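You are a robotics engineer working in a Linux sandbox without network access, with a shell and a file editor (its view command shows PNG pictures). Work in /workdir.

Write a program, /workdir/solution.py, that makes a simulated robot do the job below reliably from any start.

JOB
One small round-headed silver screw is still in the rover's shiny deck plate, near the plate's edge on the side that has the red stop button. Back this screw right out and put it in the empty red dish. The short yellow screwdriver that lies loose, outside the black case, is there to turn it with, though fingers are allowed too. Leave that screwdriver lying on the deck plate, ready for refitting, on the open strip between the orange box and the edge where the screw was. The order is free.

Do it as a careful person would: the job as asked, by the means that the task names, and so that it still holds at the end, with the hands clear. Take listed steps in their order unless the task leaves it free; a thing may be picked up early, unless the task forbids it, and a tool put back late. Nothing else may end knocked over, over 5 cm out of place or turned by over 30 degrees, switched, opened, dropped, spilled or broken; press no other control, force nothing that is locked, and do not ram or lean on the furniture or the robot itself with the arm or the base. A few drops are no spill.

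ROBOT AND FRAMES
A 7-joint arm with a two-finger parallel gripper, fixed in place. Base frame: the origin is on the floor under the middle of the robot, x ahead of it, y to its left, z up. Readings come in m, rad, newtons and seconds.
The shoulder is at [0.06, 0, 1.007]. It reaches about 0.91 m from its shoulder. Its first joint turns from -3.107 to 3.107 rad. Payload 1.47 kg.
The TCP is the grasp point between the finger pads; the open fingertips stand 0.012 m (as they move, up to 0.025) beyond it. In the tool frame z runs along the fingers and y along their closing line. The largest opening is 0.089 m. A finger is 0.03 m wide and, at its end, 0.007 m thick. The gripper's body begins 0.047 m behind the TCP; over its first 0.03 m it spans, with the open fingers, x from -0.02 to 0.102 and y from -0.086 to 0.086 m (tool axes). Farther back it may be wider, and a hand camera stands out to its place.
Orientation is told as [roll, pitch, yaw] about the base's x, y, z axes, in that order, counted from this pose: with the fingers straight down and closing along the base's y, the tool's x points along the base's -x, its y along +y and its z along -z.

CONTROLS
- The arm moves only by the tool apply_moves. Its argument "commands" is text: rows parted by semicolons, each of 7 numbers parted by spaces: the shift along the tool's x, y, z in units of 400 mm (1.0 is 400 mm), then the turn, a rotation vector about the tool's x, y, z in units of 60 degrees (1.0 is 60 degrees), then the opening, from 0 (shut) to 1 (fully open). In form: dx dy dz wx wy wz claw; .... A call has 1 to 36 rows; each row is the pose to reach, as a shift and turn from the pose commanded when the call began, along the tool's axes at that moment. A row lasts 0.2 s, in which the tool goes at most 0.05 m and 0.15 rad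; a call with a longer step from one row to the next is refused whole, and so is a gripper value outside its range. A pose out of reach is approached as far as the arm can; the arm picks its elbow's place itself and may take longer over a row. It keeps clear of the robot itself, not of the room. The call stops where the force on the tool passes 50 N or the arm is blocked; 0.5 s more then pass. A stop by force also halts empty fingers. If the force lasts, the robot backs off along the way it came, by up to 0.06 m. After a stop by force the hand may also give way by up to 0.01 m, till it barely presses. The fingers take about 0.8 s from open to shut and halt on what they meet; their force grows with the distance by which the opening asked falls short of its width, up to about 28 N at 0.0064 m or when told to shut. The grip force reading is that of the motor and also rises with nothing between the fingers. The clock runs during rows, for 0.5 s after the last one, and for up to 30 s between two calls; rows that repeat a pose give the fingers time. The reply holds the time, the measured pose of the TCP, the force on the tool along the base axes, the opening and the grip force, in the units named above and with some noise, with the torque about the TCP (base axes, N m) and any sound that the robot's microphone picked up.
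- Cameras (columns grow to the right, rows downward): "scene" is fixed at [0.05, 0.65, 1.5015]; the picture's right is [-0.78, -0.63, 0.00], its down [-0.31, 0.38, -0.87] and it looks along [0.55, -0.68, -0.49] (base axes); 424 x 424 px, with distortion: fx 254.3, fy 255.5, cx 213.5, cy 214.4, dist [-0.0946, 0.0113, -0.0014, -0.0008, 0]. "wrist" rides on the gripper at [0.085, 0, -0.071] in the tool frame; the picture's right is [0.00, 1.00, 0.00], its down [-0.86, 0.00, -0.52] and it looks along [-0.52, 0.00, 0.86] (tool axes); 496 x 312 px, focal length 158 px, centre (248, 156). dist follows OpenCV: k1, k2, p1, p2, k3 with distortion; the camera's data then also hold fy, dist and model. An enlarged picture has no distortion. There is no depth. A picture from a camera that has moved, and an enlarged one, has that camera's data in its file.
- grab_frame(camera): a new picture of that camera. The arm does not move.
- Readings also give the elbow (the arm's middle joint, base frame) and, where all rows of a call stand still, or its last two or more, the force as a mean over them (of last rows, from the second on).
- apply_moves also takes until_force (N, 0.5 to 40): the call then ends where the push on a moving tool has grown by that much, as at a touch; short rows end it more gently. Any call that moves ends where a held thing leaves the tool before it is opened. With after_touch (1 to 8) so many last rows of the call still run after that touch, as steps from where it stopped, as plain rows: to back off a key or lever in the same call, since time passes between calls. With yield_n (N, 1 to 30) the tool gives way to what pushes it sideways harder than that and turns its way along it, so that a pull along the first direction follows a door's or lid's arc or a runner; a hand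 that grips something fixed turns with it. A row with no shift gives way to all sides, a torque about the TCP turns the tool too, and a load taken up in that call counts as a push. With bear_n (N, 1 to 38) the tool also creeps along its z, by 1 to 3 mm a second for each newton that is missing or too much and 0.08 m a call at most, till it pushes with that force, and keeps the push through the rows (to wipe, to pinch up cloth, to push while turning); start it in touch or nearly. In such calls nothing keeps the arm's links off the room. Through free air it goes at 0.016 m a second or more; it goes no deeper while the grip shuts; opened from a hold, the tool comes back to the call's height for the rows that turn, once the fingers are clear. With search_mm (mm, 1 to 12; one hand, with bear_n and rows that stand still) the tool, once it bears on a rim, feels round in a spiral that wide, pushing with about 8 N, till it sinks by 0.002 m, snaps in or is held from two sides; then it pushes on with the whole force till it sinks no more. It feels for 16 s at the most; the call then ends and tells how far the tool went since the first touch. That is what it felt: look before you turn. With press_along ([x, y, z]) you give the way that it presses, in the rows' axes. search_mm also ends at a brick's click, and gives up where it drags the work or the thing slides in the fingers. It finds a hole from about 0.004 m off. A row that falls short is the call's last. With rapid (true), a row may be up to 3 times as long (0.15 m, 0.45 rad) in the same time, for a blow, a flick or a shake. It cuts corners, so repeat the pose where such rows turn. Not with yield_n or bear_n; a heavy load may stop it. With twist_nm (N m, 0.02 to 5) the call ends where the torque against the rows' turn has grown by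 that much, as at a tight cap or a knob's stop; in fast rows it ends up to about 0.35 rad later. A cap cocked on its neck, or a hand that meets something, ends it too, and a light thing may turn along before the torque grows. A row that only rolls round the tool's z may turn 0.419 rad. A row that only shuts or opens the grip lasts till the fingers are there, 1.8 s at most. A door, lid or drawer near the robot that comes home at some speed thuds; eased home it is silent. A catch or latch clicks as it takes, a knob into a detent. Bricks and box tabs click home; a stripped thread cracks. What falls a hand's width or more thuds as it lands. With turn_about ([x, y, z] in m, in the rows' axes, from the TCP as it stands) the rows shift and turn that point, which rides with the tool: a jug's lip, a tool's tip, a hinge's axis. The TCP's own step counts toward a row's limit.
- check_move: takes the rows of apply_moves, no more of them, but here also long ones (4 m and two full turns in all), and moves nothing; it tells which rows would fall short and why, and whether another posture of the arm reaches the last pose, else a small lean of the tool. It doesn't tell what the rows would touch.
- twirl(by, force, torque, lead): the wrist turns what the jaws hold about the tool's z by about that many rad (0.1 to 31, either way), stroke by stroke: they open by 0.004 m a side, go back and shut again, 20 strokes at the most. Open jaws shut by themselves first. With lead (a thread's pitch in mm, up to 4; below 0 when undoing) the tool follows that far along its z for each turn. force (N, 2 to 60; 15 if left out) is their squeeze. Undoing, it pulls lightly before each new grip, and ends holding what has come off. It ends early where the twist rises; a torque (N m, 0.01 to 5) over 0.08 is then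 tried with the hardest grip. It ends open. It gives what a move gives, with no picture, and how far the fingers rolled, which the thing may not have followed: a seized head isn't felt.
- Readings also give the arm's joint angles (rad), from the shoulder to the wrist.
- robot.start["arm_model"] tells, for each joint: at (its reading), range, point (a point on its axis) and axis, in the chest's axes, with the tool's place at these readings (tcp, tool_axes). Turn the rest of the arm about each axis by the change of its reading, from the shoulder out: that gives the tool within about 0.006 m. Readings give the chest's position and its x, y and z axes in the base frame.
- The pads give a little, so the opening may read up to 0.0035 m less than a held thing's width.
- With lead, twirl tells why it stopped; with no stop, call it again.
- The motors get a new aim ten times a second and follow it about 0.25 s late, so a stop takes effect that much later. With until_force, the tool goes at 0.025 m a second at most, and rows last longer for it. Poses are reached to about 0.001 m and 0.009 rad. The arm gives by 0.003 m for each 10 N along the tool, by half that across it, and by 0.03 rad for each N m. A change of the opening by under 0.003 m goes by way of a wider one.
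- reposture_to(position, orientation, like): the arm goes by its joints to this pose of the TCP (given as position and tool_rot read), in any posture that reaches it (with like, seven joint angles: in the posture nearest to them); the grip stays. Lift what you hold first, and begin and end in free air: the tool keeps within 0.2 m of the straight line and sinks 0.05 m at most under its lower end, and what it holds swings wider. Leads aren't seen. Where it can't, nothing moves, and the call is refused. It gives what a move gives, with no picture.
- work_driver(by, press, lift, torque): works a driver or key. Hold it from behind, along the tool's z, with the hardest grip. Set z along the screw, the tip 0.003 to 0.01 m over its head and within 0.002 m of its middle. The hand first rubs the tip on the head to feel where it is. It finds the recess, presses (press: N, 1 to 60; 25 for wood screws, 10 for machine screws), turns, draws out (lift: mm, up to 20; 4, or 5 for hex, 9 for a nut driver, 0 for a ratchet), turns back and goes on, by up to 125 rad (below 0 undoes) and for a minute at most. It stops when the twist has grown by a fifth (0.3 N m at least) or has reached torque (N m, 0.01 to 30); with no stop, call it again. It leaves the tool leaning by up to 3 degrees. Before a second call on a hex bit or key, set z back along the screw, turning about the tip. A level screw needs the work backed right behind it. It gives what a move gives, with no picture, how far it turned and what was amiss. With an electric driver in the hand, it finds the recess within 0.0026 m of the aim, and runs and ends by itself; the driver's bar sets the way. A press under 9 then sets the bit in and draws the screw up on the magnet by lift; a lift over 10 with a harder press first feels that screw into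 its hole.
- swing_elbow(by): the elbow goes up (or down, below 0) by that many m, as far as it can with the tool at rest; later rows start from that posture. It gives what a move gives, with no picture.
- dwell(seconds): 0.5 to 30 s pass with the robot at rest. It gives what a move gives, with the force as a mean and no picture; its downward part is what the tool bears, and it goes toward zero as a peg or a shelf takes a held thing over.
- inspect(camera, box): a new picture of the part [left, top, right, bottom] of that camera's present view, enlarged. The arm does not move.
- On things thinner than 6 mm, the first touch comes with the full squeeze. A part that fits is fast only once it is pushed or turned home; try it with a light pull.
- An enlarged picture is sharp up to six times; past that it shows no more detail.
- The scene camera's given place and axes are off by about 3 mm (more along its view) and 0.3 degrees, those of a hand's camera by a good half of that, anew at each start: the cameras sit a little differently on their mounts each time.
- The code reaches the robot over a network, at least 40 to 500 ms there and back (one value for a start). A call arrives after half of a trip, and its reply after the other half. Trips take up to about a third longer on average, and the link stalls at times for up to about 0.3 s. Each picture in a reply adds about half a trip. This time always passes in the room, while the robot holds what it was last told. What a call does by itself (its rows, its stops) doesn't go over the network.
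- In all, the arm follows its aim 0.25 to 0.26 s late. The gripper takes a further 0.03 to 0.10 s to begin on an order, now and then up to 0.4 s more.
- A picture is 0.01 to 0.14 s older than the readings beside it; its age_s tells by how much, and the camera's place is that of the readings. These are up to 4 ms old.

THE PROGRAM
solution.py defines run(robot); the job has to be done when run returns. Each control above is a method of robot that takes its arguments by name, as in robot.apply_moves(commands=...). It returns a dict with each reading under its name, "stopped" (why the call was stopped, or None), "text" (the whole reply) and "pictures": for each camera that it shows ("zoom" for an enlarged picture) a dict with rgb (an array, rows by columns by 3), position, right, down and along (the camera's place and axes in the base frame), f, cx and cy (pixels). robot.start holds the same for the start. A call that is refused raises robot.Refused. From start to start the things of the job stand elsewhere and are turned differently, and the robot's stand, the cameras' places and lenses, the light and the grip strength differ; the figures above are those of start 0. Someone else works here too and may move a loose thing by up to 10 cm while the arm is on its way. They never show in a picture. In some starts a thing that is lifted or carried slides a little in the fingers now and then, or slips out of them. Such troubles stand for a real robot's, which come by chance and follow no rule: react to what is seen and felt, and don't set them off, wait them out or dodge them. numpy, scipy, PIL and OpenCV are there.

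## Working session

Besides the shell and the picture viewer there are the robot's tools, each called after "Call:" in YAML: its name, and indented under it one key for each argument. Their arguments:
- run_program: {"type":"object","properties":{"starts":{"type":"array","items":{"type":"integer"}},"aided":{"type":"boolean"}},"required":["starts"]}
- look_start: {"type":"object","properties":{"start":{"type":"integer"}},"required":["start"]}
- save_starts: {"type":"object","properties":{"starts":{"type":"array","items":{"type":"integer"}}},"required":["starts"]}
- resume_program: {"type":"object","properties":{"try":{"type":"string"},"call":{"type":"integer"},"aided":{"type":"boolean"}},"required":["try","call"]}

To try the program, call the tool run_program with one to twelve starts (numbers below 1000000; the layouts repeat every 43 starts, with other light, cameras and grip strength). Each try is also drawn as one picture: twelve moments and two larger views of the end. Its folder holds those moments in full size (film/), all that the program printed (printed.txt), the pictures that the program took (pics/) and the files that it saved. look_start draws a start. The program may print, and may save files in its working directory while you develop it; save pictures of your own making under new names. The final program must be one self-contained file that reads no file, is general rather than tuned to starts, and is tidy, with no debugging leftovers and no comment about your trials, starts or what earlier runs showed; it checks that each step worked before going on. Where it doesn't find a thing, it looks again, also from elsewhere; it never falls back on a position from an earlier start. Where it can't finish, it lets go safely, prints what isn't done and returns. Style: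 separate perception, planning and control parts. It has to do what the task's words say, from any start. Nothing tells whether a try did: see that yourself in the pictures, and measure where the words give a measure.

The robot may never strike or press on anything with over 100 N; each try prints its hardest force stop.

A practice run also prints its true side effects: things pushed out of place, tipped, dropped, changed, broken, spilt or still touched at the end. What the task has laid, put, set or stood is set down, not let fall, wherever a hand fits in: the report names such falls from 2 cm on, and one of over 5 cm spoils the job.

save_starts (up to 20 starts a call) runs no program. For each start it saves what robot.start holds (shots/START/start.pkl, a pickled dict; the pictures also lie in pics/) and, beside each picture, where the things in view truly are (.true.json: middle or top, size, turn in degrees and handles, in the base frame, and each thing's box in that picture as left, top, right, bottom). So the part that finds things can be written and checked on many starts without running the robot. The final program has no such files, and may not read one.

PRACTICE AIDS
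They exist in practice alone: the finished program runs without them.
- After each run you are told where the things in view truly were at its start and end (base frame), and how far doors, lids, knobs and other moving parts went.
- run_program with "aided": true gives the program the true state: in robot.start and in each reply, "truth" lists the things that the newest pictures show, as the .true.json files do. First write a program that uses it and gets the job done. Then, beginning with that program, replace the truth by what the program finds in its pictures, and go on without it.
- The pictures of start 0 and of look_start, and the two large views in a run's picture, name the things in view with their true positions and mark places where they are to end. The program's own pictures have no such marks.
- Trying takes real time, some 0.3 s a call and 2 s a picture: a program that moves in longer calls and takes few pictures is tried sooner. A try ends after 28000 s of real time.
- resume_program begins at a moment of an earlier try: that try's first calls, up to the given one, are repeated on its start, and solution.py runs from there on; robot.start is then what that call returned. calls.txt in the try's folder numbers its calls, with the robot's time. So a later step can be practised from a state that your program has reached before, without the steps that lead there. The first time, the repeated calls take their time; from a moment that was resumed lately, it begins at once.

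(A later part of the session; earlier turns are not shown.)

```bash
cd /workdir && ls -la . src dev tmp && cat build.sh && wc -l src/* && cat src/p1_model.py
```

```text
.:
total 128
drwxr-xr-x 11 agent agent  4096 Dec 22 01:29 .
drwxr-xr-x 22 root  root   4096 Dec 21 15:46 ..
drwxr-xr-x  2 agent agent  4096 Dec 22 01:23 __pycache__
-rwxr-xr-x  1 agent agent   311 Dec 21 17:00 build.sh
drwxr-xr-x  2 agent agent  4096 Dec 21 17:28 dev
-rw-r--r--  1 agent agent   767 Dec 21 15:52 mos.py
drwxr-xr-x  2 agent agent  4096 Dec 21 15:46 pics
drwxr-xr-x 32 agent agent  4096 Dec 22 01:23 runs
drwxr-xr-x 21 agent agent  4096 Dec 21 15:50 shots
-rw-r--r--  1 agent agent 67276 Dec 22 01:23 solution.py
drwxr-xr-x  2 agent agent  4096 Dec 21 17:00 src
drwxr-xr-x  2 agent agent  4096 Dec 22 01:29 src_v1
drwxr-xr-x  3 agent agent  4096 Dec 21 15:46 start0
-rw-r--r--  1 agent agent   600 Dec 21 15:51 summ.py
-rw-r--r--  1 agent agent   815 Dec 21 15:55 summ2.py
drwxr-xr-x  2 agent agent  4096 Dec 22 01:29 tmp

dev:
total 68
drwxr-xr-x  2 agent agent 4096 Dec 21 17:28 .
drwxr-xr-x 11 agent agent 4096 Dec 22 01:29 ..
-rw-r--r--  1 agent agent 2670 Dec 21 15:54 base.py
-rw-r--r--  1 agent agent 3160 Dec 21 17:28 dbg.py
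-rw-r--r--  1 agent agent 1865 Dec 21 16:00 e1.py
-rw-r--r--  1 agent agent 2334 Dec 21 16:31 e2.py
-rw-r--r--  1 agent agent  864 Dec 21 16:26 e3.py
-rw-r--r--  1 agent agent  534 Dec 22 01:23 explore.py
-rw-r--r--  1 agent agent 1559 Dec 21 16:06 kin.py
-rw-r--r--  1 agent agent 1959 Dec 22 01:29 load.py
-rw-r--r--  1 agent agent 2477 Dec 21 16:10 mvs.py
-rw-r--r--  1 agent agent  704 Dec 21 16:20 ortho.py
-rw-r--r--  1 agent agent 1030 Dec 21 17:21 over.py
-rw-r--r--  1 agent agent  856 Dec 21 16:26 t1.py
-rw-r--r--  1 agent agent 1464 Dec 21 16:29 t2.py
-rw-r--r--  1 agent agent  788 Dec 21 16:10 util.py
-rw-r--r--  1 agent agent 1579 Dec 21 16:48 viz.py

src:
total 84
drwxr-xr-x  2 agent agent  4096 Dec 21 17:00 .
drwxr-xr-x 11 agent agent  4096 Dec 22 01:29 ..
-rw-r--r--  1 agent agent  9449 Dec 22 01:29 p1_model.py
-rw-r--r--  1 agent agent 16836 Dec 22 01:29 p2_see.py
-rw-r--r--  1 agent agent 23199 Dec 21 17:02 p3_plan.py
-rw-r--r--  1 agent agent 16995 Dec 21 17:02 p4_control.py

tmp:
total 79308
drwxr-xr-x  2 agent agent     4096 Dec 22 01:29 .
drwxr-xr-x 11 agent agent     4096 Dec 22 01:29 ..
-rw-r--r--  1 agent agent     1695 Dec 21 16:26 Q.py
-rw-r--r--  1 agent agent   314952 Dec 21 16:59 a.png
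-rw-r--r--  1 agent agent      437 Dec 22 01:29 a.txt
-rw-r--r--  1 agent agent  4759012 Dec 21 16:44 b.png
-rw-r--r--  1 agent agent      437 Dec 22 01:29 b.txt
-rw-r--r--  1 agent agent 40942110 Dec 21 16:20 cloud.npz
-rw-r--r--  1 agent agent 17162400 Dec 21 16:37 cloud2.npz
-rw-r--r--  1 agent agent      985 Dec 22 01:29 d.py
-rw-r--r--  1 agent agent      591 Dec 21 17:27 dq.py
-rw-r--r--  1 agent agent      931 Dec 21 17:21 h.py
-rw-r--r--  1 agent agent  1572680 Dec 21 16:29 hull4.npy
-rw-r--r--  1 agent agent  1653272 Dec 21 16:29 hull5.npy
-rw-r--r--  1 agent agent  2692712 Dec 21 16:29 hull6.npy
-rw-r--r--  1 agent agent     1370 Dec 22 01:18 l.py
-rw-r--r--  1 agent agent  1782304 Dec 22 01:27 m.png
-rw-r--r--  1 agent agent  3920203 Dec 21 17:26 m2.png
-rw-r--r--  1 agent agent      371 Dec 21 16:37 mvs.log
-rw-r--r--  1 agent agent      290 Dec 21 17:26 o.py
-rw-r--r--  1 agent agent  3356072 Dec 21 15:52 s.png
-rw-r--r--  1 agent agent     1840 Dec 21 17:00 t.py
-rw-r--r--  1 agent agent      604 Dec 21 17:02 t2.py
-rw-r--r--  1 agent agent  2976267 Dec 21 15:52 w.png
#!/bin/bash
cd /workdir
if [ "$1" = final ]; then cat src/p1_model.py src/p2_see.py src/p3_plan.py src/p4_control.py | grep -v 'print("DBG' > solution.py
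else cat src/p1_model.py src/p2_see.py src/p3_plan.py src/p4_control.py dev/dbg.py $1 > solution.py; fi
python3 -m py_compile solution.py; wc -l solution.py
  200 src/p1_model.py
  316 src/p2_see.py
  471 src/p3_plan.py
  397 src/p4_control.py
 1384 total
"""Back the screw out of the rover's deck, put it in the red dish, lay the screwdriver on the deck.

The file has four parts: models (shapes of the things and of the arm), perception (pictures to
poses), planning (poses to postures and paths) and control (the moves and the checks of the job).
"""
from dataclasses import dataclass

import cv2
import numpy as np
from scipy.optimize import minimize
from scipy.spatial.transform import Rotation

# ======================================================================================
# Models
# ======================================================================================

EX, EY, EZ = np.eye(3)
FINGERS_DOWN = np.diag([-1.0, 1.0, -1.0])
TABLE_Z = 0.75


def unit(v):
    v = np.asarray(v, float)
    return v / np.maximum(np.linalg.norm(v, axis=-1, keepdims=True), 1e-12)


def turn(axis, angle):
    return Rotation.from_rotvec(unit(axis) * angle).as_matrix()


def axes_from(z, x_hint):
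    """Right-handed axes (columns) with this z, and x as near to the hint as it can be."""
    z = unit(z)
    x = unit(x_hint - np.dot(x_hint, z) * z)
    return np.stack([x, np.cross(z, x), z], axis=1)


def ring(radius, z, count=24):
    a = np.linspace(0, 2 * np.pi, count, endpoint=False)
    return np.stack([radius * np.cos(a), radius * np.sin(a), np.full(count, z)], axis=1)


@dataclass
class Pose:
    p: np.ndarray
    R: np.ndarray

    def out(self, points):
        """Points of this frame, told in the outer frame."""
        return np.asarray(points, float) @ self.R.T + self.p

    def into(self, points):
        """Points of the outer frame, told in this frame."""
        return (np.asarray(points, float) - self.p) @ self.R

    def shifted(self, by):
        return Pose(self.p + by, self.R)


# The rover's frame lies on the deck, in the middle of the open strip: x runs along the strip
# toward the stop button, y from the deck's edge toward the orange box, z is the deck's normal.
DECK_HEIGHT = 0.318
DECK_TILT = axes_from([0.07, -0.04, 1.0], EX)
STRIP_HALF = np.array([0.065, 0.05])
SCREW_TOP = np.array([-0.0728, -0.0503, 0.013])
SCREW_LENGTH, SCREW_HEAD = 0.022, 0.009
BUTTON, BUTTON_RADIUS = np.array([0.0967, -0.0116, 0.0795]), 0.022
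WHEELS = np.array([[-0.2756, -0.2064, -0.2016], [0.190, -0.2574, -0.167],
                   [-0.2756, 0.52, -0.23], [0.190, 0.57, -0.20]])
WHEEL_RADIUS, WHEEL_HALF_WIDTH = 0.128, 0.045
ROVER_BOXES = np.array([  # x from, x to, y from, y to, z from, z to
    [-0.150, 0.200, -0.064, 0.400, -0.145, 0.000],   # deck and chassis
    [-0.105, 0.140, 0.052, 0.330, 0.000, 0.125],     # orange box
    [-0.095, -0.037, 0.018, 0.060, 0.088, 0.106],    # antenna bracket
    [-0.110, -0.070, 0.025, 0.060, 0.050, 0.090],    # antenna cable
    [0.058, 0.135, -0.080, 0.012, 0.000, 0.040],     # foot and wires of the stop button
    [-0.125, 0.125, -0.113, -0.060, -0.143, -0.036],  # power supply
    [-0.135, -0.085, -0.070, -0.050, -0.177, -0.100],  # plate under the chassis
    [0.165, 0.245, -0.085, 0.000, -0.260, -0.100],   # sensor under the tail
    [0.095, 0.130, -0.185, -0.125, -0.185, -0.130],  # bracket of the rear leg
    [0.130, 0.310, -0.120, 0.400, -0.150, 0.020],    # wiring at the tail
    [-0.260, -0.100, 0.095, 0.220, 0.000, 0.200],    # camera head
    [-0.300, -0.140, 0.000, 0.330, -0.170, -0.010],  # front suspension
    [-0.300, -0.235, -0.150, -0.020, -0.238, -0.170],  # front motor
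    [-0.175, -0.050, 0.035, 0.120, -0.340, -0.290],  # computer mouse on the table
])
ROVER_RODS = np.array([  # one end, other end, radius
    [-0.0686, 0.039, 0.10, -0.0686, 0.039, 0.28, 0.013],   # antenna
    [-0.1285, 0.269, 0.05, -0.1285, 0.269, 0.35, 0.025],   # far antenna
    [0.0967, -0.0116, 0.02, 0.0967, -0.0116, 0.062, 0.025],  # stop button
    [-0.0728, -0.0503, -0.01, -0.0728, -0.0503, 0.0, 0.006],  # boss of the screw
])
ROVER_LEGS = np.array([  # x, z of the upper end; x, z of the lower end; y from, y to; radius
    [-0.200, -0.120, -0.275, -0.195, -0.160, 0.020, 0.052],
    [0.150, -0.095, 0.195, -0.165, -0.210, -0.060, 0.052],
])

# The dish's frame lies in the middle of its foot, z toward its opening.
DISH_RIM, DISH_FOOT, DISH_HEIGHT, DISH_FLOOR = 0.063, 0.050, 0.035, 0.004
DISH_HULL = np.r_[ring(DISH_RIM, DISH_HEIGHT, 32), ring(DISH_FOOT, 0, 32)]

# The screwdriver's frame lies in the middle of its handle, x toward its tip.
HANDLE_LENGTH, HANDLE_RADIUS, SHAFT_LENGTH = 0.075, 0.010, 0.090

# The arm as spheres: link (1 to 7), joint whose point they are told from, offset, radius.
# The offsets hold with all joints at zero.
ARM_SPHERES = np.array([
    [1, 0, 0.0, 0.0, 0.0, 0.058],
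    [2, 0, 0.0, 0.09, 0.0, 0.053], [2, 0, 0.0, 0.075, 0.07, 0.045],
    [2, 0, 0.0, 0.03, 0.11, 0.05], [2, 0, 0.0, 0.0, 0.17, 0.05],
    [3, 2, 0.0, 0.0, -0.07, 0.05], [3, 2, 0.03, 0.0, -0.03, 0.048], [3, 2, 0.0525, 0.0, 0.0, 0.05],
    [4, 3, 0.0, -0.08, 0.0, 0.048], [4, 3, -0.04, -0.07, 0.05, 0.043],
    [4, 3, -0.0775, -0.02, 0.09, 0.048], [4, 3, -0.0775, 0.0, 0.14, 0.046],
    [5, 4, 0.0, 0.0, -0.16, 0.048], [5, 4, 0.0, -0.04, -0.1, 0.038],
    [5, 4, 0.0, -0.055, -0.05, 0.035], [5, 4, 0.0, -0.055, 0.0, 0.04],
    [6, 4, 0.0, 0.027, 0.0, 0.047], [6, 4, 0.0, -0.04, 0.0, 0.045], [6, 4, -0.04, 0.015, 0.0, 0.045],
    [6, 4, -0.076, 0.0, -0.003, 0.045], [6, 4, -0.076, 0.0, 0.045, 0.04],
    [6, 4, -0.035, 0.01, 0.025, 0.04],
])
STAND_RODS = np.array([  # the robot's column, camera post and camera head, in the base frame
    [0.06, 0.0, 0.70, 0.06, 0.0, 0.98, 0.058],
    [-0.10, 0.164, 0.70, -0.10, 0.164, 1.47, 0.03],
    [-0.063, 0.182, 1.547, -0.063, 0.182, 1.548, 0.09],
])
FINGER_REACH, FULL_OPENING = 0.025, 0.089
EYE = Pose(np.array([0.085, 0.0, -0.071]),
           np.stack([EY, unit([-0.8556, 0, -0.5177]), unit([-0.5177, 0, 0.8556])], axis=1))


def hand_spheres(width):
    """The hand at this opening as spheres (x, y, z, radius) in the tool frame."""
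    half = width / 2
    paired = [[x, half + 0.004, 0.0205, 0.0045] for x in (-0.0105, 0.0, 0.0105)]
    paired += [[x, half + 0.005, 0.008, 0.007] for x in (-0.009, 0.009)]
    paired += [[x, half + 0.007, -0.008, 0.009] for x in (-0.008, 0.008)]
    paired += [[0.0, half + 0.013, -0.024, 0.016], [0.0, 0.036 + 0.72 * half, -0.042, 0.019],
               [0.0, 0.030, -0.066, 0.025], [0.0, 0.022, -0.10, 0.034], [0.0, 0.014, -0.135, 0.04]]
    paired = np.array(paired)
    single = [[0.0, 0.0, -0.064, 0.026], [0.0, 0.0, -0.165, 0.043], [0.0, -0.048, -0.165, 0.014],
              [-0.042, 0.0, -0.10, 0.026], [0.088, 0.0, -0.083, 0.021], [0.058, 0.0, -0.107, 0.014]]
    return np.concatenate([paired, paired * [1, -1, 1, 1], single])


def rover_pose(x, y, yaw):
    """The pose of a rover that stands on the table."""
    return Pose(np.array([x, y, TABLE_Z + DECK_HEIGHT]), turn(EZ, yaw) @ DECK_TILT)


def resting_dish(numbers):
    """The pose of a dish that rests on the table: x and y of its middle, then its tilt if any."""
    R = Rotation.from_rotvec([*numbers[2:], 0]).as_matrix() if len(numbers) > 2 else np.eye(3)
    return Pose(np.r_[numbers[:2] - R[:2, 2] * DISH_HEIGHT / 2, TABLE_Z - (DISH_HULL @ R[2]).min()], R)


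def driver_spheres(driver):
    """The screwdriver at this pose as spheres (x, y, z, radius)."""
    handle = np.linspace(-1, 1, 5) * (HANDLE_LENGTH / 2 - HANDLE_RADIUS)
    shaft = HANDLE_LENGTH / 2 + np.linspace(0.15, 1, 6) * (SHAFT_LENGTH - 0.003)
    radii = np.r_[np.full(5, HANDLE_RADIUS), np.full(6, 0.004)]
    return np.c_[driver.out(np.outer(np.r_[handle, shaft], EX)), radii]


def rod_distance(points, rods):
    """Distance from each point to the nearest of the rods."""
    along = rods[:, 3:6] - rods[:, :3]
    rel = points[:, None] - rods[:, :3]
    t = np.clip((rel * along).sum(-1) / (along * along).sum(-1), 0, 1)
    return (np.linalg.norm(rel - t[..., None] * along, axis=-1) - rods[:, 6]).min(1)


def slab_distance(*excess):
    """Signed distance to a solid, from how far a point lies beyond each pair of its faces."""
    outside = np.sqrt(sum(np.maximum(e, 0) ** 2 for e in excess))
    return outside + np.minimum(np.maximum.reduce(excess), 0)


def rover_distance(points):
    """Signed distance to the rover of points in its frame."""
    x, y, z = points.T[:, :, None]
    b = ROVER_BOXES.T
    boxes = slab_distance(np.maximum(b[0] - x, x - b[1]), np.maximum(b[2] - y, y - b[3]),
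                          np.maximum(b[4] - z, z - b[5]))
    w, shoulder = WHEELS.T, 0.02
    wheels = slab_distance(np.hypot(x - w[0], z - w[2]) - WHEEL_RADIUS + shoulder,
                           np.abs(y - w[1]) - WHEEL_HALF_WIDTH + shoulder) - shoulder
    g = ROVER_LEGS.T
    dx, dz = g[2] - g[0], g[3] - g[1]
    t = np.clip(((x - g[0]) * dx + (z - g[1]) * dz) / (dx * dx + dz * dz), 0, 1)
    legs = slab_distance(np.hypot(x - g[0] - t * dx, z - g[1] - t * dz) - g[6],
                         np.maximum(g[4] - y, y - g[5]))
    return np.minimum.reduce([boxes.min(1), wheels.min(1), legs.min(1),
                              rod_distance(points, ROVER_RODS)])


def dish_distance(points):
    """Distance to the wall and floor of the dish of points in its frame."""
    section = np.stack([np.hypot(points[:, 0], points[:, 1]), 0 * points[:, 0], points[:, 2]], axis=1)
    return rod_distance(section, np.array([
        [0.0, 0, 0.002, DISH_FOOT - 0.002, 0, 0.002, 0.002],
        [DISH_FOOT - 0.002, 0, 0.002, DISH_RIM - 0.002, 0, DISH_HEIGHT - 0.002, 0.002]]))
```

```bash
cd /workdir && cat src/p2_see.py
```

```text
# ======================================================================================
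# Perception
# ======================================================================================

def ramp(x, zero, one):
    return np.clip((x - zero) / (one - zero), 0, 1)


class View:
    """A picture with its camera, freed of distortion. The hand is given as spheres."""

    def __init__(self, picture, hand):
        self.eye = Pose(np.array(picture["position"], float),
                        np.stack([picture["right"], picture["down"], picture["along"]], axis=1))
        self.f, self.centre = picture["f"], np.array([picture["cx"], picture["cy"]])
        rgb = np.ascontiguousarray(picture["rgb"], np.float32) / 255
        self.shape = rgb.shape[:2]
        if "dist" in picture:
            pinhole = np.array([[self.f, 0, self.centre[0]], [0, self.f, self.centre[1]], [0, 0, 1]])
            lens = pinhole.copy()
            lens[1, 1] = picture.get("fy", self.f)
            rgb = cv2.undistort(rgb, lens, np.array(picture["dist"], float), None, pinhole)
        self.rgb = rgb
        hue, self.saturation, self.value = cv2.split(cv2.cvtColor(cv2.GaussianBlur(rgb, (0, 0), 0.6), cv2.COLOR_RGB2HSV))
        self.hue = (hue + 90) % 360 - 90
        self.rays = self.ray(np.stack(np.meshgrid(np.arange(self.shape[1]), np.arange(self.shape[0])), axis=-1))
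        self.open, self.ranges = np.ones(self.shape, bool), None
        for centre, radius in zip(hand[:, :3] - self.eye.p, 1.2 * hand[:, 3]):
            if np.linalg.norm(centre) > 1.5 * radius:
                self.open &= self.rays @ centre < np.sqrt(centre @ centre - radius ** 2)

    def pixel(self, points):
        local = self.eye.into(points)
        return self.centre + self.f * local[..., :2] / np.maximum(local[..., 2:], 1e-3)

    def ray(self, pixels):
        flat = (np.asarray(pixels, float) - self.centre) / self.f
        return unit(flat @ self.eye.R[:, :2].T + self.eye.R[:, 2])

    def on_plane(self, rays, point, normal=EZ):
        """Where these rays meet a plane; those that miss it end far away."""
        reach = np.dot(point - self.eye.p, normal) / np.minimum(rays @ normal, -0.02)
        return self.eye.p + rays * reach[..., None]

    def sample(self, image, points, outside=0.0):
        """The image's values at these points, which are given as rows of points."""
        at = self.pixel(points).astype(np.float32)
        return cv2.remap(image.astype(np.float32), at, None, cv2.INTER_LINEAR, borderValue=(outside,) * 4)

    def red(self):
        return ramp(np.abs(self.hue), 17, 10) * ramp(self.saturation, 0.25, 0.4) * ramp(self.value, 0.08, 0.14)

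    def wood(self):
        return ramp(np.abs(self.hue - 33), 17, 11) * ramp(self.saturation, 0.25, 0.4) * ramp(self.value, 0.2, 0.35)

    def blue(self):
        return ramp(np.abs(self.hue - 220), 35, 20) * ramp(self.saturation, 0.12, 0.25) * ramp(self.value, 0.12, 0.2)

    def yellow(self):
        least = 42 + 9 * ramp(self.value, 0.9, 1.0) * ramp(self.saturation, 0.8, 0.65)
        return ramp(self.hue - least, -2, 2) * (self.hue < 75) * (self.saturation > 0.45) * (self.value > 0.15)

    def clear_range(self, rover):
        """How far each pixel sees before it meets the rover: endless if it misses, 0 on the hand."""
        if self.ranges is None:
            rays = self.rays[1::3, 1::3].reshape(-1, 3)
            ends = np.minimum(np.linalg.norm(self.on_plane(rays, TABLE_Z * EZ) - self.eye.p, axis=1), 1.6)
            gone, going = np.zeros(len(rays)), np.arange(len(rays))
            for _ in range(30):
                free = rover_distance(rover.into(self.eye.p + rays[going] * gone[going, None]))
                gone[going] += np.maximum(free, 0.004) * (free > 0)
                going = going[(free > 0) & (gone[going] < ends[going])]
            coarse = np.where(gone < ends, gone, 99.0).reshape(self.rays[1::3, 1::3].shape[:2])
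            self.ranges = self.open * cv2.resize(coarse, self.shape[::-1], interpolation=cv2.INTER_NEAREST)
        return self.ranges

    def sees_down_to(self, rover, height):
        """Which pixels see down to this height without meeting the rover or the hand."""
        return self.open & (self.eye.p[2] + self.rays[..., 2] * self.clear_range(rover) < height)


def blobs(mask, least):
    """The connected parts of a mask that have at least so many pixels, the largest first."""
    count, labels, stats, _ = cv2.connectedComponentsWithStats(mask.astype(np.uint8))
    areas = stats[:, cv2.CC_STAT_AREA]
    return [labels == k for k in sorted(range(1, count), key=lambda k: -areas[k])[:8] if areas[k] >= least]


def disc(radius):
    return cv2.getStructuringElement(cv2.MORPH_ELLIPSE, (2 * max(1, round(radius)) + 1,) * 2)


def see_rover(views, shoulder):
    """The rover's rough pose, and a score of the match from -1 to 1.

    The two near tyres have to be dark, and the table round them has to have the table's colours.
    The side of the deck that has the screw is taken to be within the arm's reach.
    """
    tyre = np.concatenate([ring(0.118, y, 12) for y in (-0.026, 0.026)])[:, [0, 2, 1]]
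    tyres = np.concatenate([wheel + tyre for wheel in WHEELS[:2]])
    round_tyres = [[x, y, TABLE_Z] for x, y in (
        *[(x, -0.335) for x in np.linspace(-0.5, 0.45, 14)], *[(x, -0.275) for x in np.linspace(-0.45, 0.0, 8)],
        *[(x, y) for x in (-0.5, -0.13, -0.06, 0.01, 0.38) for y in (-0.23, -0.17)], (-0.55, -0.05), (0.42, 0.0))]
    upright = rover_pose(0, 0, 0)
    points = np.r_[upright.out(tyres), round_tyres]
    on_tyre = np.arange(len(points)) < len(tyres)
    maps = []
    for view in views:
        dark = ramp(view.value, 0.42, 0.26) * ramp(view.saturation * view.value, 0.22, 0.14)
        maps.append(cv2.GaussianBlur((dark - np.maximum(view.wood(), view.blue())) * view.open, (0, 0), 1.0))

    def score(guesses):
        c, s = np.cos(guesses[:, 2:]), np.sin(guesses[:, 2:])
        x, y = points[:, 0] - guesses[:, :1], points[:, 1] - guesses[:, 1:2]
        at = np.stack([shoulder[0] + c * x - s * y, shoulder[1] + s * x + c * y, points[:, 2] + 0 * x], axis=-1)
        seen = sum(view.sample(image, at) for view, image in zip(views, maps)) / len(views)
        return (seen[:, on_tyre].mean(1) - seen[:, ~on_tyre].mean(1)) / 2

    def grid(*ranges):
        return np.stack(np.meshgrid(*ranges, indexing="ij"), axis=-1).reshape(-1, 3)

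    guesses = grid(np.arange(-0.6, 0.6, 0.03), np.arange(-0.9, -0.42, 0.03), np.radians(np.arange(0, 360, 4)))
    scores = np.concatenate([score(part) for part in np.array_split(guesses, 8)])
    near = grid(*[np.linspace(-1, 1, 11)] * 3) * [0.03, 0.03, 0.07]
    guesses = (guesses[np.argsort(-scores)[:12], None] + near).reshape(-1, 3)
    scores = score(guesses)
    x, y, yaw = guesses[np.argmax(scores)]
    origin = shoulder - turn(EZ, yaw) @ [x, y, 0]
    return rover_pose(origin[0], origin[1], yaw), scores.max()


def see_button(view, rover):
    """The ray toward the middle of the stop button's red cap, or None."""
    expected = rover.out(BUTTON)
    scale = view.f / np.linalg.norm(expected - view.eye.p)
    red = ((view.red() > 0.5) & view.open).astype(np.uint8)
    outlines = cv2.findContours(cv2.morphologyEx(red, cv2.MORPH_CLOSE, disc(0.001 * scale)),
                                cv2.RETR_EXTERNAL, cv2.CHAIN_APPROX_SIMPLE)[0]
    solid = cv2.morphologyEx(cv2.drawContours(red, outlines, -1, 1, -1), cv2.MORPH_OPEN, disc(0.006 * scale))
    for blob in blobs(solid, 50):
        cap = rover.into(view.on_plane(view.rays[blob], expected, rover.R[:, 2]))[:, :2].astype(np.float32)
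        centre, radius = cv2.minEnclosingCircle(cap)
        if 0.75 < radius / BUTTON_RADIUS < 1.3 and np.linalg.norm(centre - BUTTON[:2]) < 0.07:
            return unit(rover.out([*centre, BUTTON[2]]) - view.eye.p)
    return None


def see_screw_heads(view, near, reach):
    """Rays toward the likeliest screw heads within reach of the pose near, with their contrast.

    A head is a dark round recess with a lighter ring all round it.
    """
    cell, recess = 0.00015, 0.0026
    side = np.arange(-reach - SCREW_HEAD, reach + SCREW_HEAD, cell)
    plane = np.stack([*np.meshgrid(side, side), np.zeros((len(side),) * 2)], axis=-1)
    light = view.sample(np.log(view.rgb.mean(2) + 0.04), near.out(plane))
    x, y = np.meshgrid(*[np.arange(-30, 31) * cell] * 2)
    radius = np.hypot(x, y)
    sector = np.floor(np.arctan2(y, x) / (np.pi / 4)) % 8

    def mean_over(mask):
        return cv2.filter2D(light, -1, (mask / mask.sum()).astype(np.float32))

    inside, rim = np.abs(radius - recess + 0.0007) < 0.0005, np.abs(radius - recess - 0.0006) < 0.0005
    steps = np.array([mean_over(rim & (sector == k)) - mean_over(inside & (sector == k)) for k in range(8)])
    contrast = np.sqrt(np.maximum(steps, 0)).mean(0) ** 2 * (steps.min(0) > 0)
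    contrast *= (np.hypot(plane[..., 0], plane[..., 1]) < reach) & (view.sample(view.open, near.out(plane)) > 0.5)
    heads = []
    for blob in blobs((contrast > 0.12) & (contrast >= 0.9 * cv2.dilate(contrast, disc(15))), 1):
        heads.append((unit(near.out(plane[blob].mean(0)) - view.eye.p), contrast[blob].max()))
    return sorted(heads, key=lambda head: -head[1])[:4]


def triangulate(eyes, rays):
    """The point nearest to the rays, and how far it is from the farthest of them."""
    across = np.eye(3) - np.einsum("ia,ib->iab", rays, rays)
    point = np.linalg.solve(across.sum(0), np.einsum("iab,ib->a", across, eyes))
    return point, np.linalg.norm(np.einsum("iab,ib->ia", across, point - np.array(eyes)), axis=1).max()


def match_screw(first, second, rover):
    """The top of the screw from two sightings (eye, heads), or None if they do not agree on one."""
    best, top = 0, None
    for ray_a, contrast_a in first[1]:
        for ray_b, contrast_b in second[1]:
            point, miss = triangulate([first[0], second[0]], [ray_a, ray_b])
            if miss < 0.001 and abs(rover.into(point)[2] - SCREW_TOP[2]) < 0.016 and contrast_a * contrast_b > best:
                best, top = contrast_a * contrast_b, point
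    return top


def rover_through(screw_top, button_eye, button_ray):
    """The pose of the rover that has its screw here and its stop button on this ray."""
    screw, button = DECK_TILT @ SCREW_TOP, DECK_TILT @ BUTTON
    seen = button_eye + button_ray * (screw_top[2] + (button - screw)[2] - button_eye[2]) / button_ray[2]
    heading = turn(EZ, np.arctan2(*(seen - screw_top)[1::-1]) - np.arctan2(*(button - screw)[1::-1]))
    return Pose(screw_top - heading @ screw, heading @ DECK_TILT)


def axis_from_turned_sightings(points, tools, up):
    """The true place of a point that was seen twice, with the hand turned about its own z.

    An error in the camera's mounting turns along with the hand, and so drops out.
    """
    rows = np.block([[np.eye(3), tool.R[:, :2]] for tool in tools] + [[up[None], np.zeros((1, 2))]])
    return np.linalg.lstsq(rows, np.r_[np.concatenate(points), up @ points[0]], rcond=None)[0][:3]


def within_work_area(rover, point):
    x, y, _ = rover.into(point)
    return -0.7 < x < 0.6 and -0.45 < y < 0.35


def dish_outline(view, dish):
    """How much of each pixel the dish covers at this pose."""
    hull = cv2.convexHull(np.round(np.clip(view.pixel(dish.out(DISH_HULL)), -2000, 2000) * 16).astype(np.int32))
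    return cv2.fillConvexPoly(np.zeros(view.shape, np.uint8), hull, 255, cv2.LINE_AA, 4) / np.float32(255)


def dish_evidence(view, rover, near):
    """How much each pixel speaks for (above 0) or against a dish in about this place."""
    margin = view.clear_range(rover) - np.linalg.norm(near - view.eye.p)
    red = view.red() * view.open * (margin > -0.12)
    against = (margin > -0.02) * (0.25 + 0.75 * np.maximum(view.wood(), view.blue()))
    return (red - (1 - red) * view.open * against).astype(np.float32)


@dataclass
class DishFit:
    pose: Pose
    score: float      # evidence inside the outline, in pixels
    in_sight: float   # share of the outline that is red
    error: float      # pixels that disagree, for each red one inside the outline


def fit_dish(views, rover, blob):
    """The upright and the tilted pose that best explain a red blob in the last of the views."""
    last = views[-1]
    places = last.eye.p + np.outer(np.geomspace(0.07, 1.4, 120), unit(last.rays[blob].mean(0)))
    places = places[np.abs(places[:, 2] - TABLE_Z - 0.035) < 0.045]
    places = [place for place in places[::max(1, len(places) // 8)] if within_work_area(rover, place)]
    if not places:
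        return
    near = max(places, key=lambda p: np.vdot(dish_outline(last, resting_dish(p[:2])), blob - 0.3))
    evidence = [dish_evidence(view, rover, near) for view in views]

    def misfit(numbers):
        dish = resting_dish(numbers)
        if dish.R[2, 2] < 0.1 or not within_work_area(rover, dish.p):
            return 1e9
        return -sum(np.vdot(dish_outline(view, dish), map_) for view, map_ in zip(views, evidence))

    def refined(guesses, tries):
        fits = [minimize(misfit, guess, method="Nelder-Mead", options=dict(
            initial_simplex=guess + np.r_[np.zeros((1, 4)), np.diag([0.01, 0.01, 0.15, 0.15])][:len(guess) + 1, :len(guess)],
            xatol=3e-4 * len(guess), fatol=1e9, maxfev=300)) for guess in sorted(guesses, key=misfit)[:tries]]
        best = min(fits, key=lambda fit: fit.fun)
        dish = resting_dish(best.x)
        outline = dish_outline(last, dish)
        red = max(np.vdot(outline, np.maximum(evidence[-1], 0)), 1.0)
        wrong = np.vdot(outline, np.maximum(-evidence[-1], 0)) + np.vdot(1 - outline, blob)
        return DishFit(dish, -best.fun, red / max(outline.sum(), 1), wrong / red)

    yield refined([place[:2] + aside[:2] for place in places for aside in np.r_[ring(0, 0, 1), ring(0.04, 0, 8)]], 1)
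    yield refined([np.r_[place[:2], tilt[:2]] for place in places
                   for tilt in np.r_[ring(0.45, 0, 6), ring(1.1, 0, 10)]], 4)


def see_dish(views, rover):
    """The dish as the last view shows it, in agreement with the earlier ones, or None."""
    last = views[-1]
    low = last.eye.p[2] + last.rays[..., 2] * np.minimum(last.clear_range(rover), 1.0) < TABLE_Z + 0.15
    red = ((last.red() > 0.5) & last.open & (low | (last.eye.p[2] < TABLE_Z + 0.15))).astype(np.uint8)
    found = []
    for blob in blobs(cv2.morphologyEx(red, cv2.MORPH_OPEN, disc(2)), 40)[:4]:
        best = None
        for fit in fit_dish(views, rover, blob.astype(np.float32)):
            if best is None or fit.score > 1.12 * best.score and fit.error < 0.6 * best.error:
                best = fit
            if best.error < 0.15 or blob.sum() < 300:
                break
        if best is not None and best.in_sight > 0.15 and best.error < 0.4:
            found.append(best)
    return max(found, key=lambda fit: fit.score, default=None)


def see_driver(view, free, surface):
    """The pose of the loose screwdriver on a surface (a pose whose z is its normal), or None.

    Only pixels marked as free count. The handle is a yellow bar of the right size; the shaft
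    is a thin line that stands out from the surface at one of its ends.
    """
    up = surface.R[:, 2]
    yellow = cv2.morphologyEx(((view.yellow() > 0.5) & free).astype(np.uint8), cv2.MORPH_CLOSE, disc(2))
    best, found = 0, None
    for blob in blobs(yellow, 25):
        spots = surface.into(view.on_plane(view.rays[blob], surface.p + HANDLE_RADIUS * up, up))
        axes = np.linalg.eigh(np.cov(spots[:, :2].T))[1]
        low, high = np.percentile(spots[:, :2] @ axes, [0.5, 99.5], axis=0)
        (width, length), middle = high - low, np.r_[axes @ (low + high) / 2, HANDLE_RADIUS]
        if not (0.012 < width < 0.036 and 0.058 < length < 0.095):
            continue
        angles = np.arctan2(axes[1, 1], axes[0, 1]) + np.add.outer([0, np.pi], np.linspace(-0.15, 0.15, 21)).ravel()
        poses = [Pose(surface.out(middle), surface.R @ turn(EZ, angle)) for angle in angles]
        shaft = np.outer(HANDLE_LENGTH / 2 + np.linspace(0.1, 0.9, 20) * SHAFT_LENGTH, EX)
        lines = [np.array([pose.out(shaft + aside * EY) for pose in poses]) for aside in (0, -0.006, 0.006)]
        on, left, right = (view.sample(np.dstack([view.saturation, view.value]), line) for line in lines)
        stands_out = np.maximum((on - left) * (on - right), 0).sum(-1) ** 0.5
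        shafts = (stands_out * (view.sample(free, lines[0]) > 0.9)).mean(1)
        around = cv2.dilate(blob.astype(np.uint8), disc(4)).astype(bool) & ~blob
        merit = min(shafts.max(), 0.15) * np.median(view.saturation[blob]) ** 3 * np.median(view.value[around])
        if shafts.max() > 0.03 and np.median(view.saturation[blob]) > 0.55 and merit > best:
            best, found = merit, poses[np.argmax(shafts)]
    return found
```

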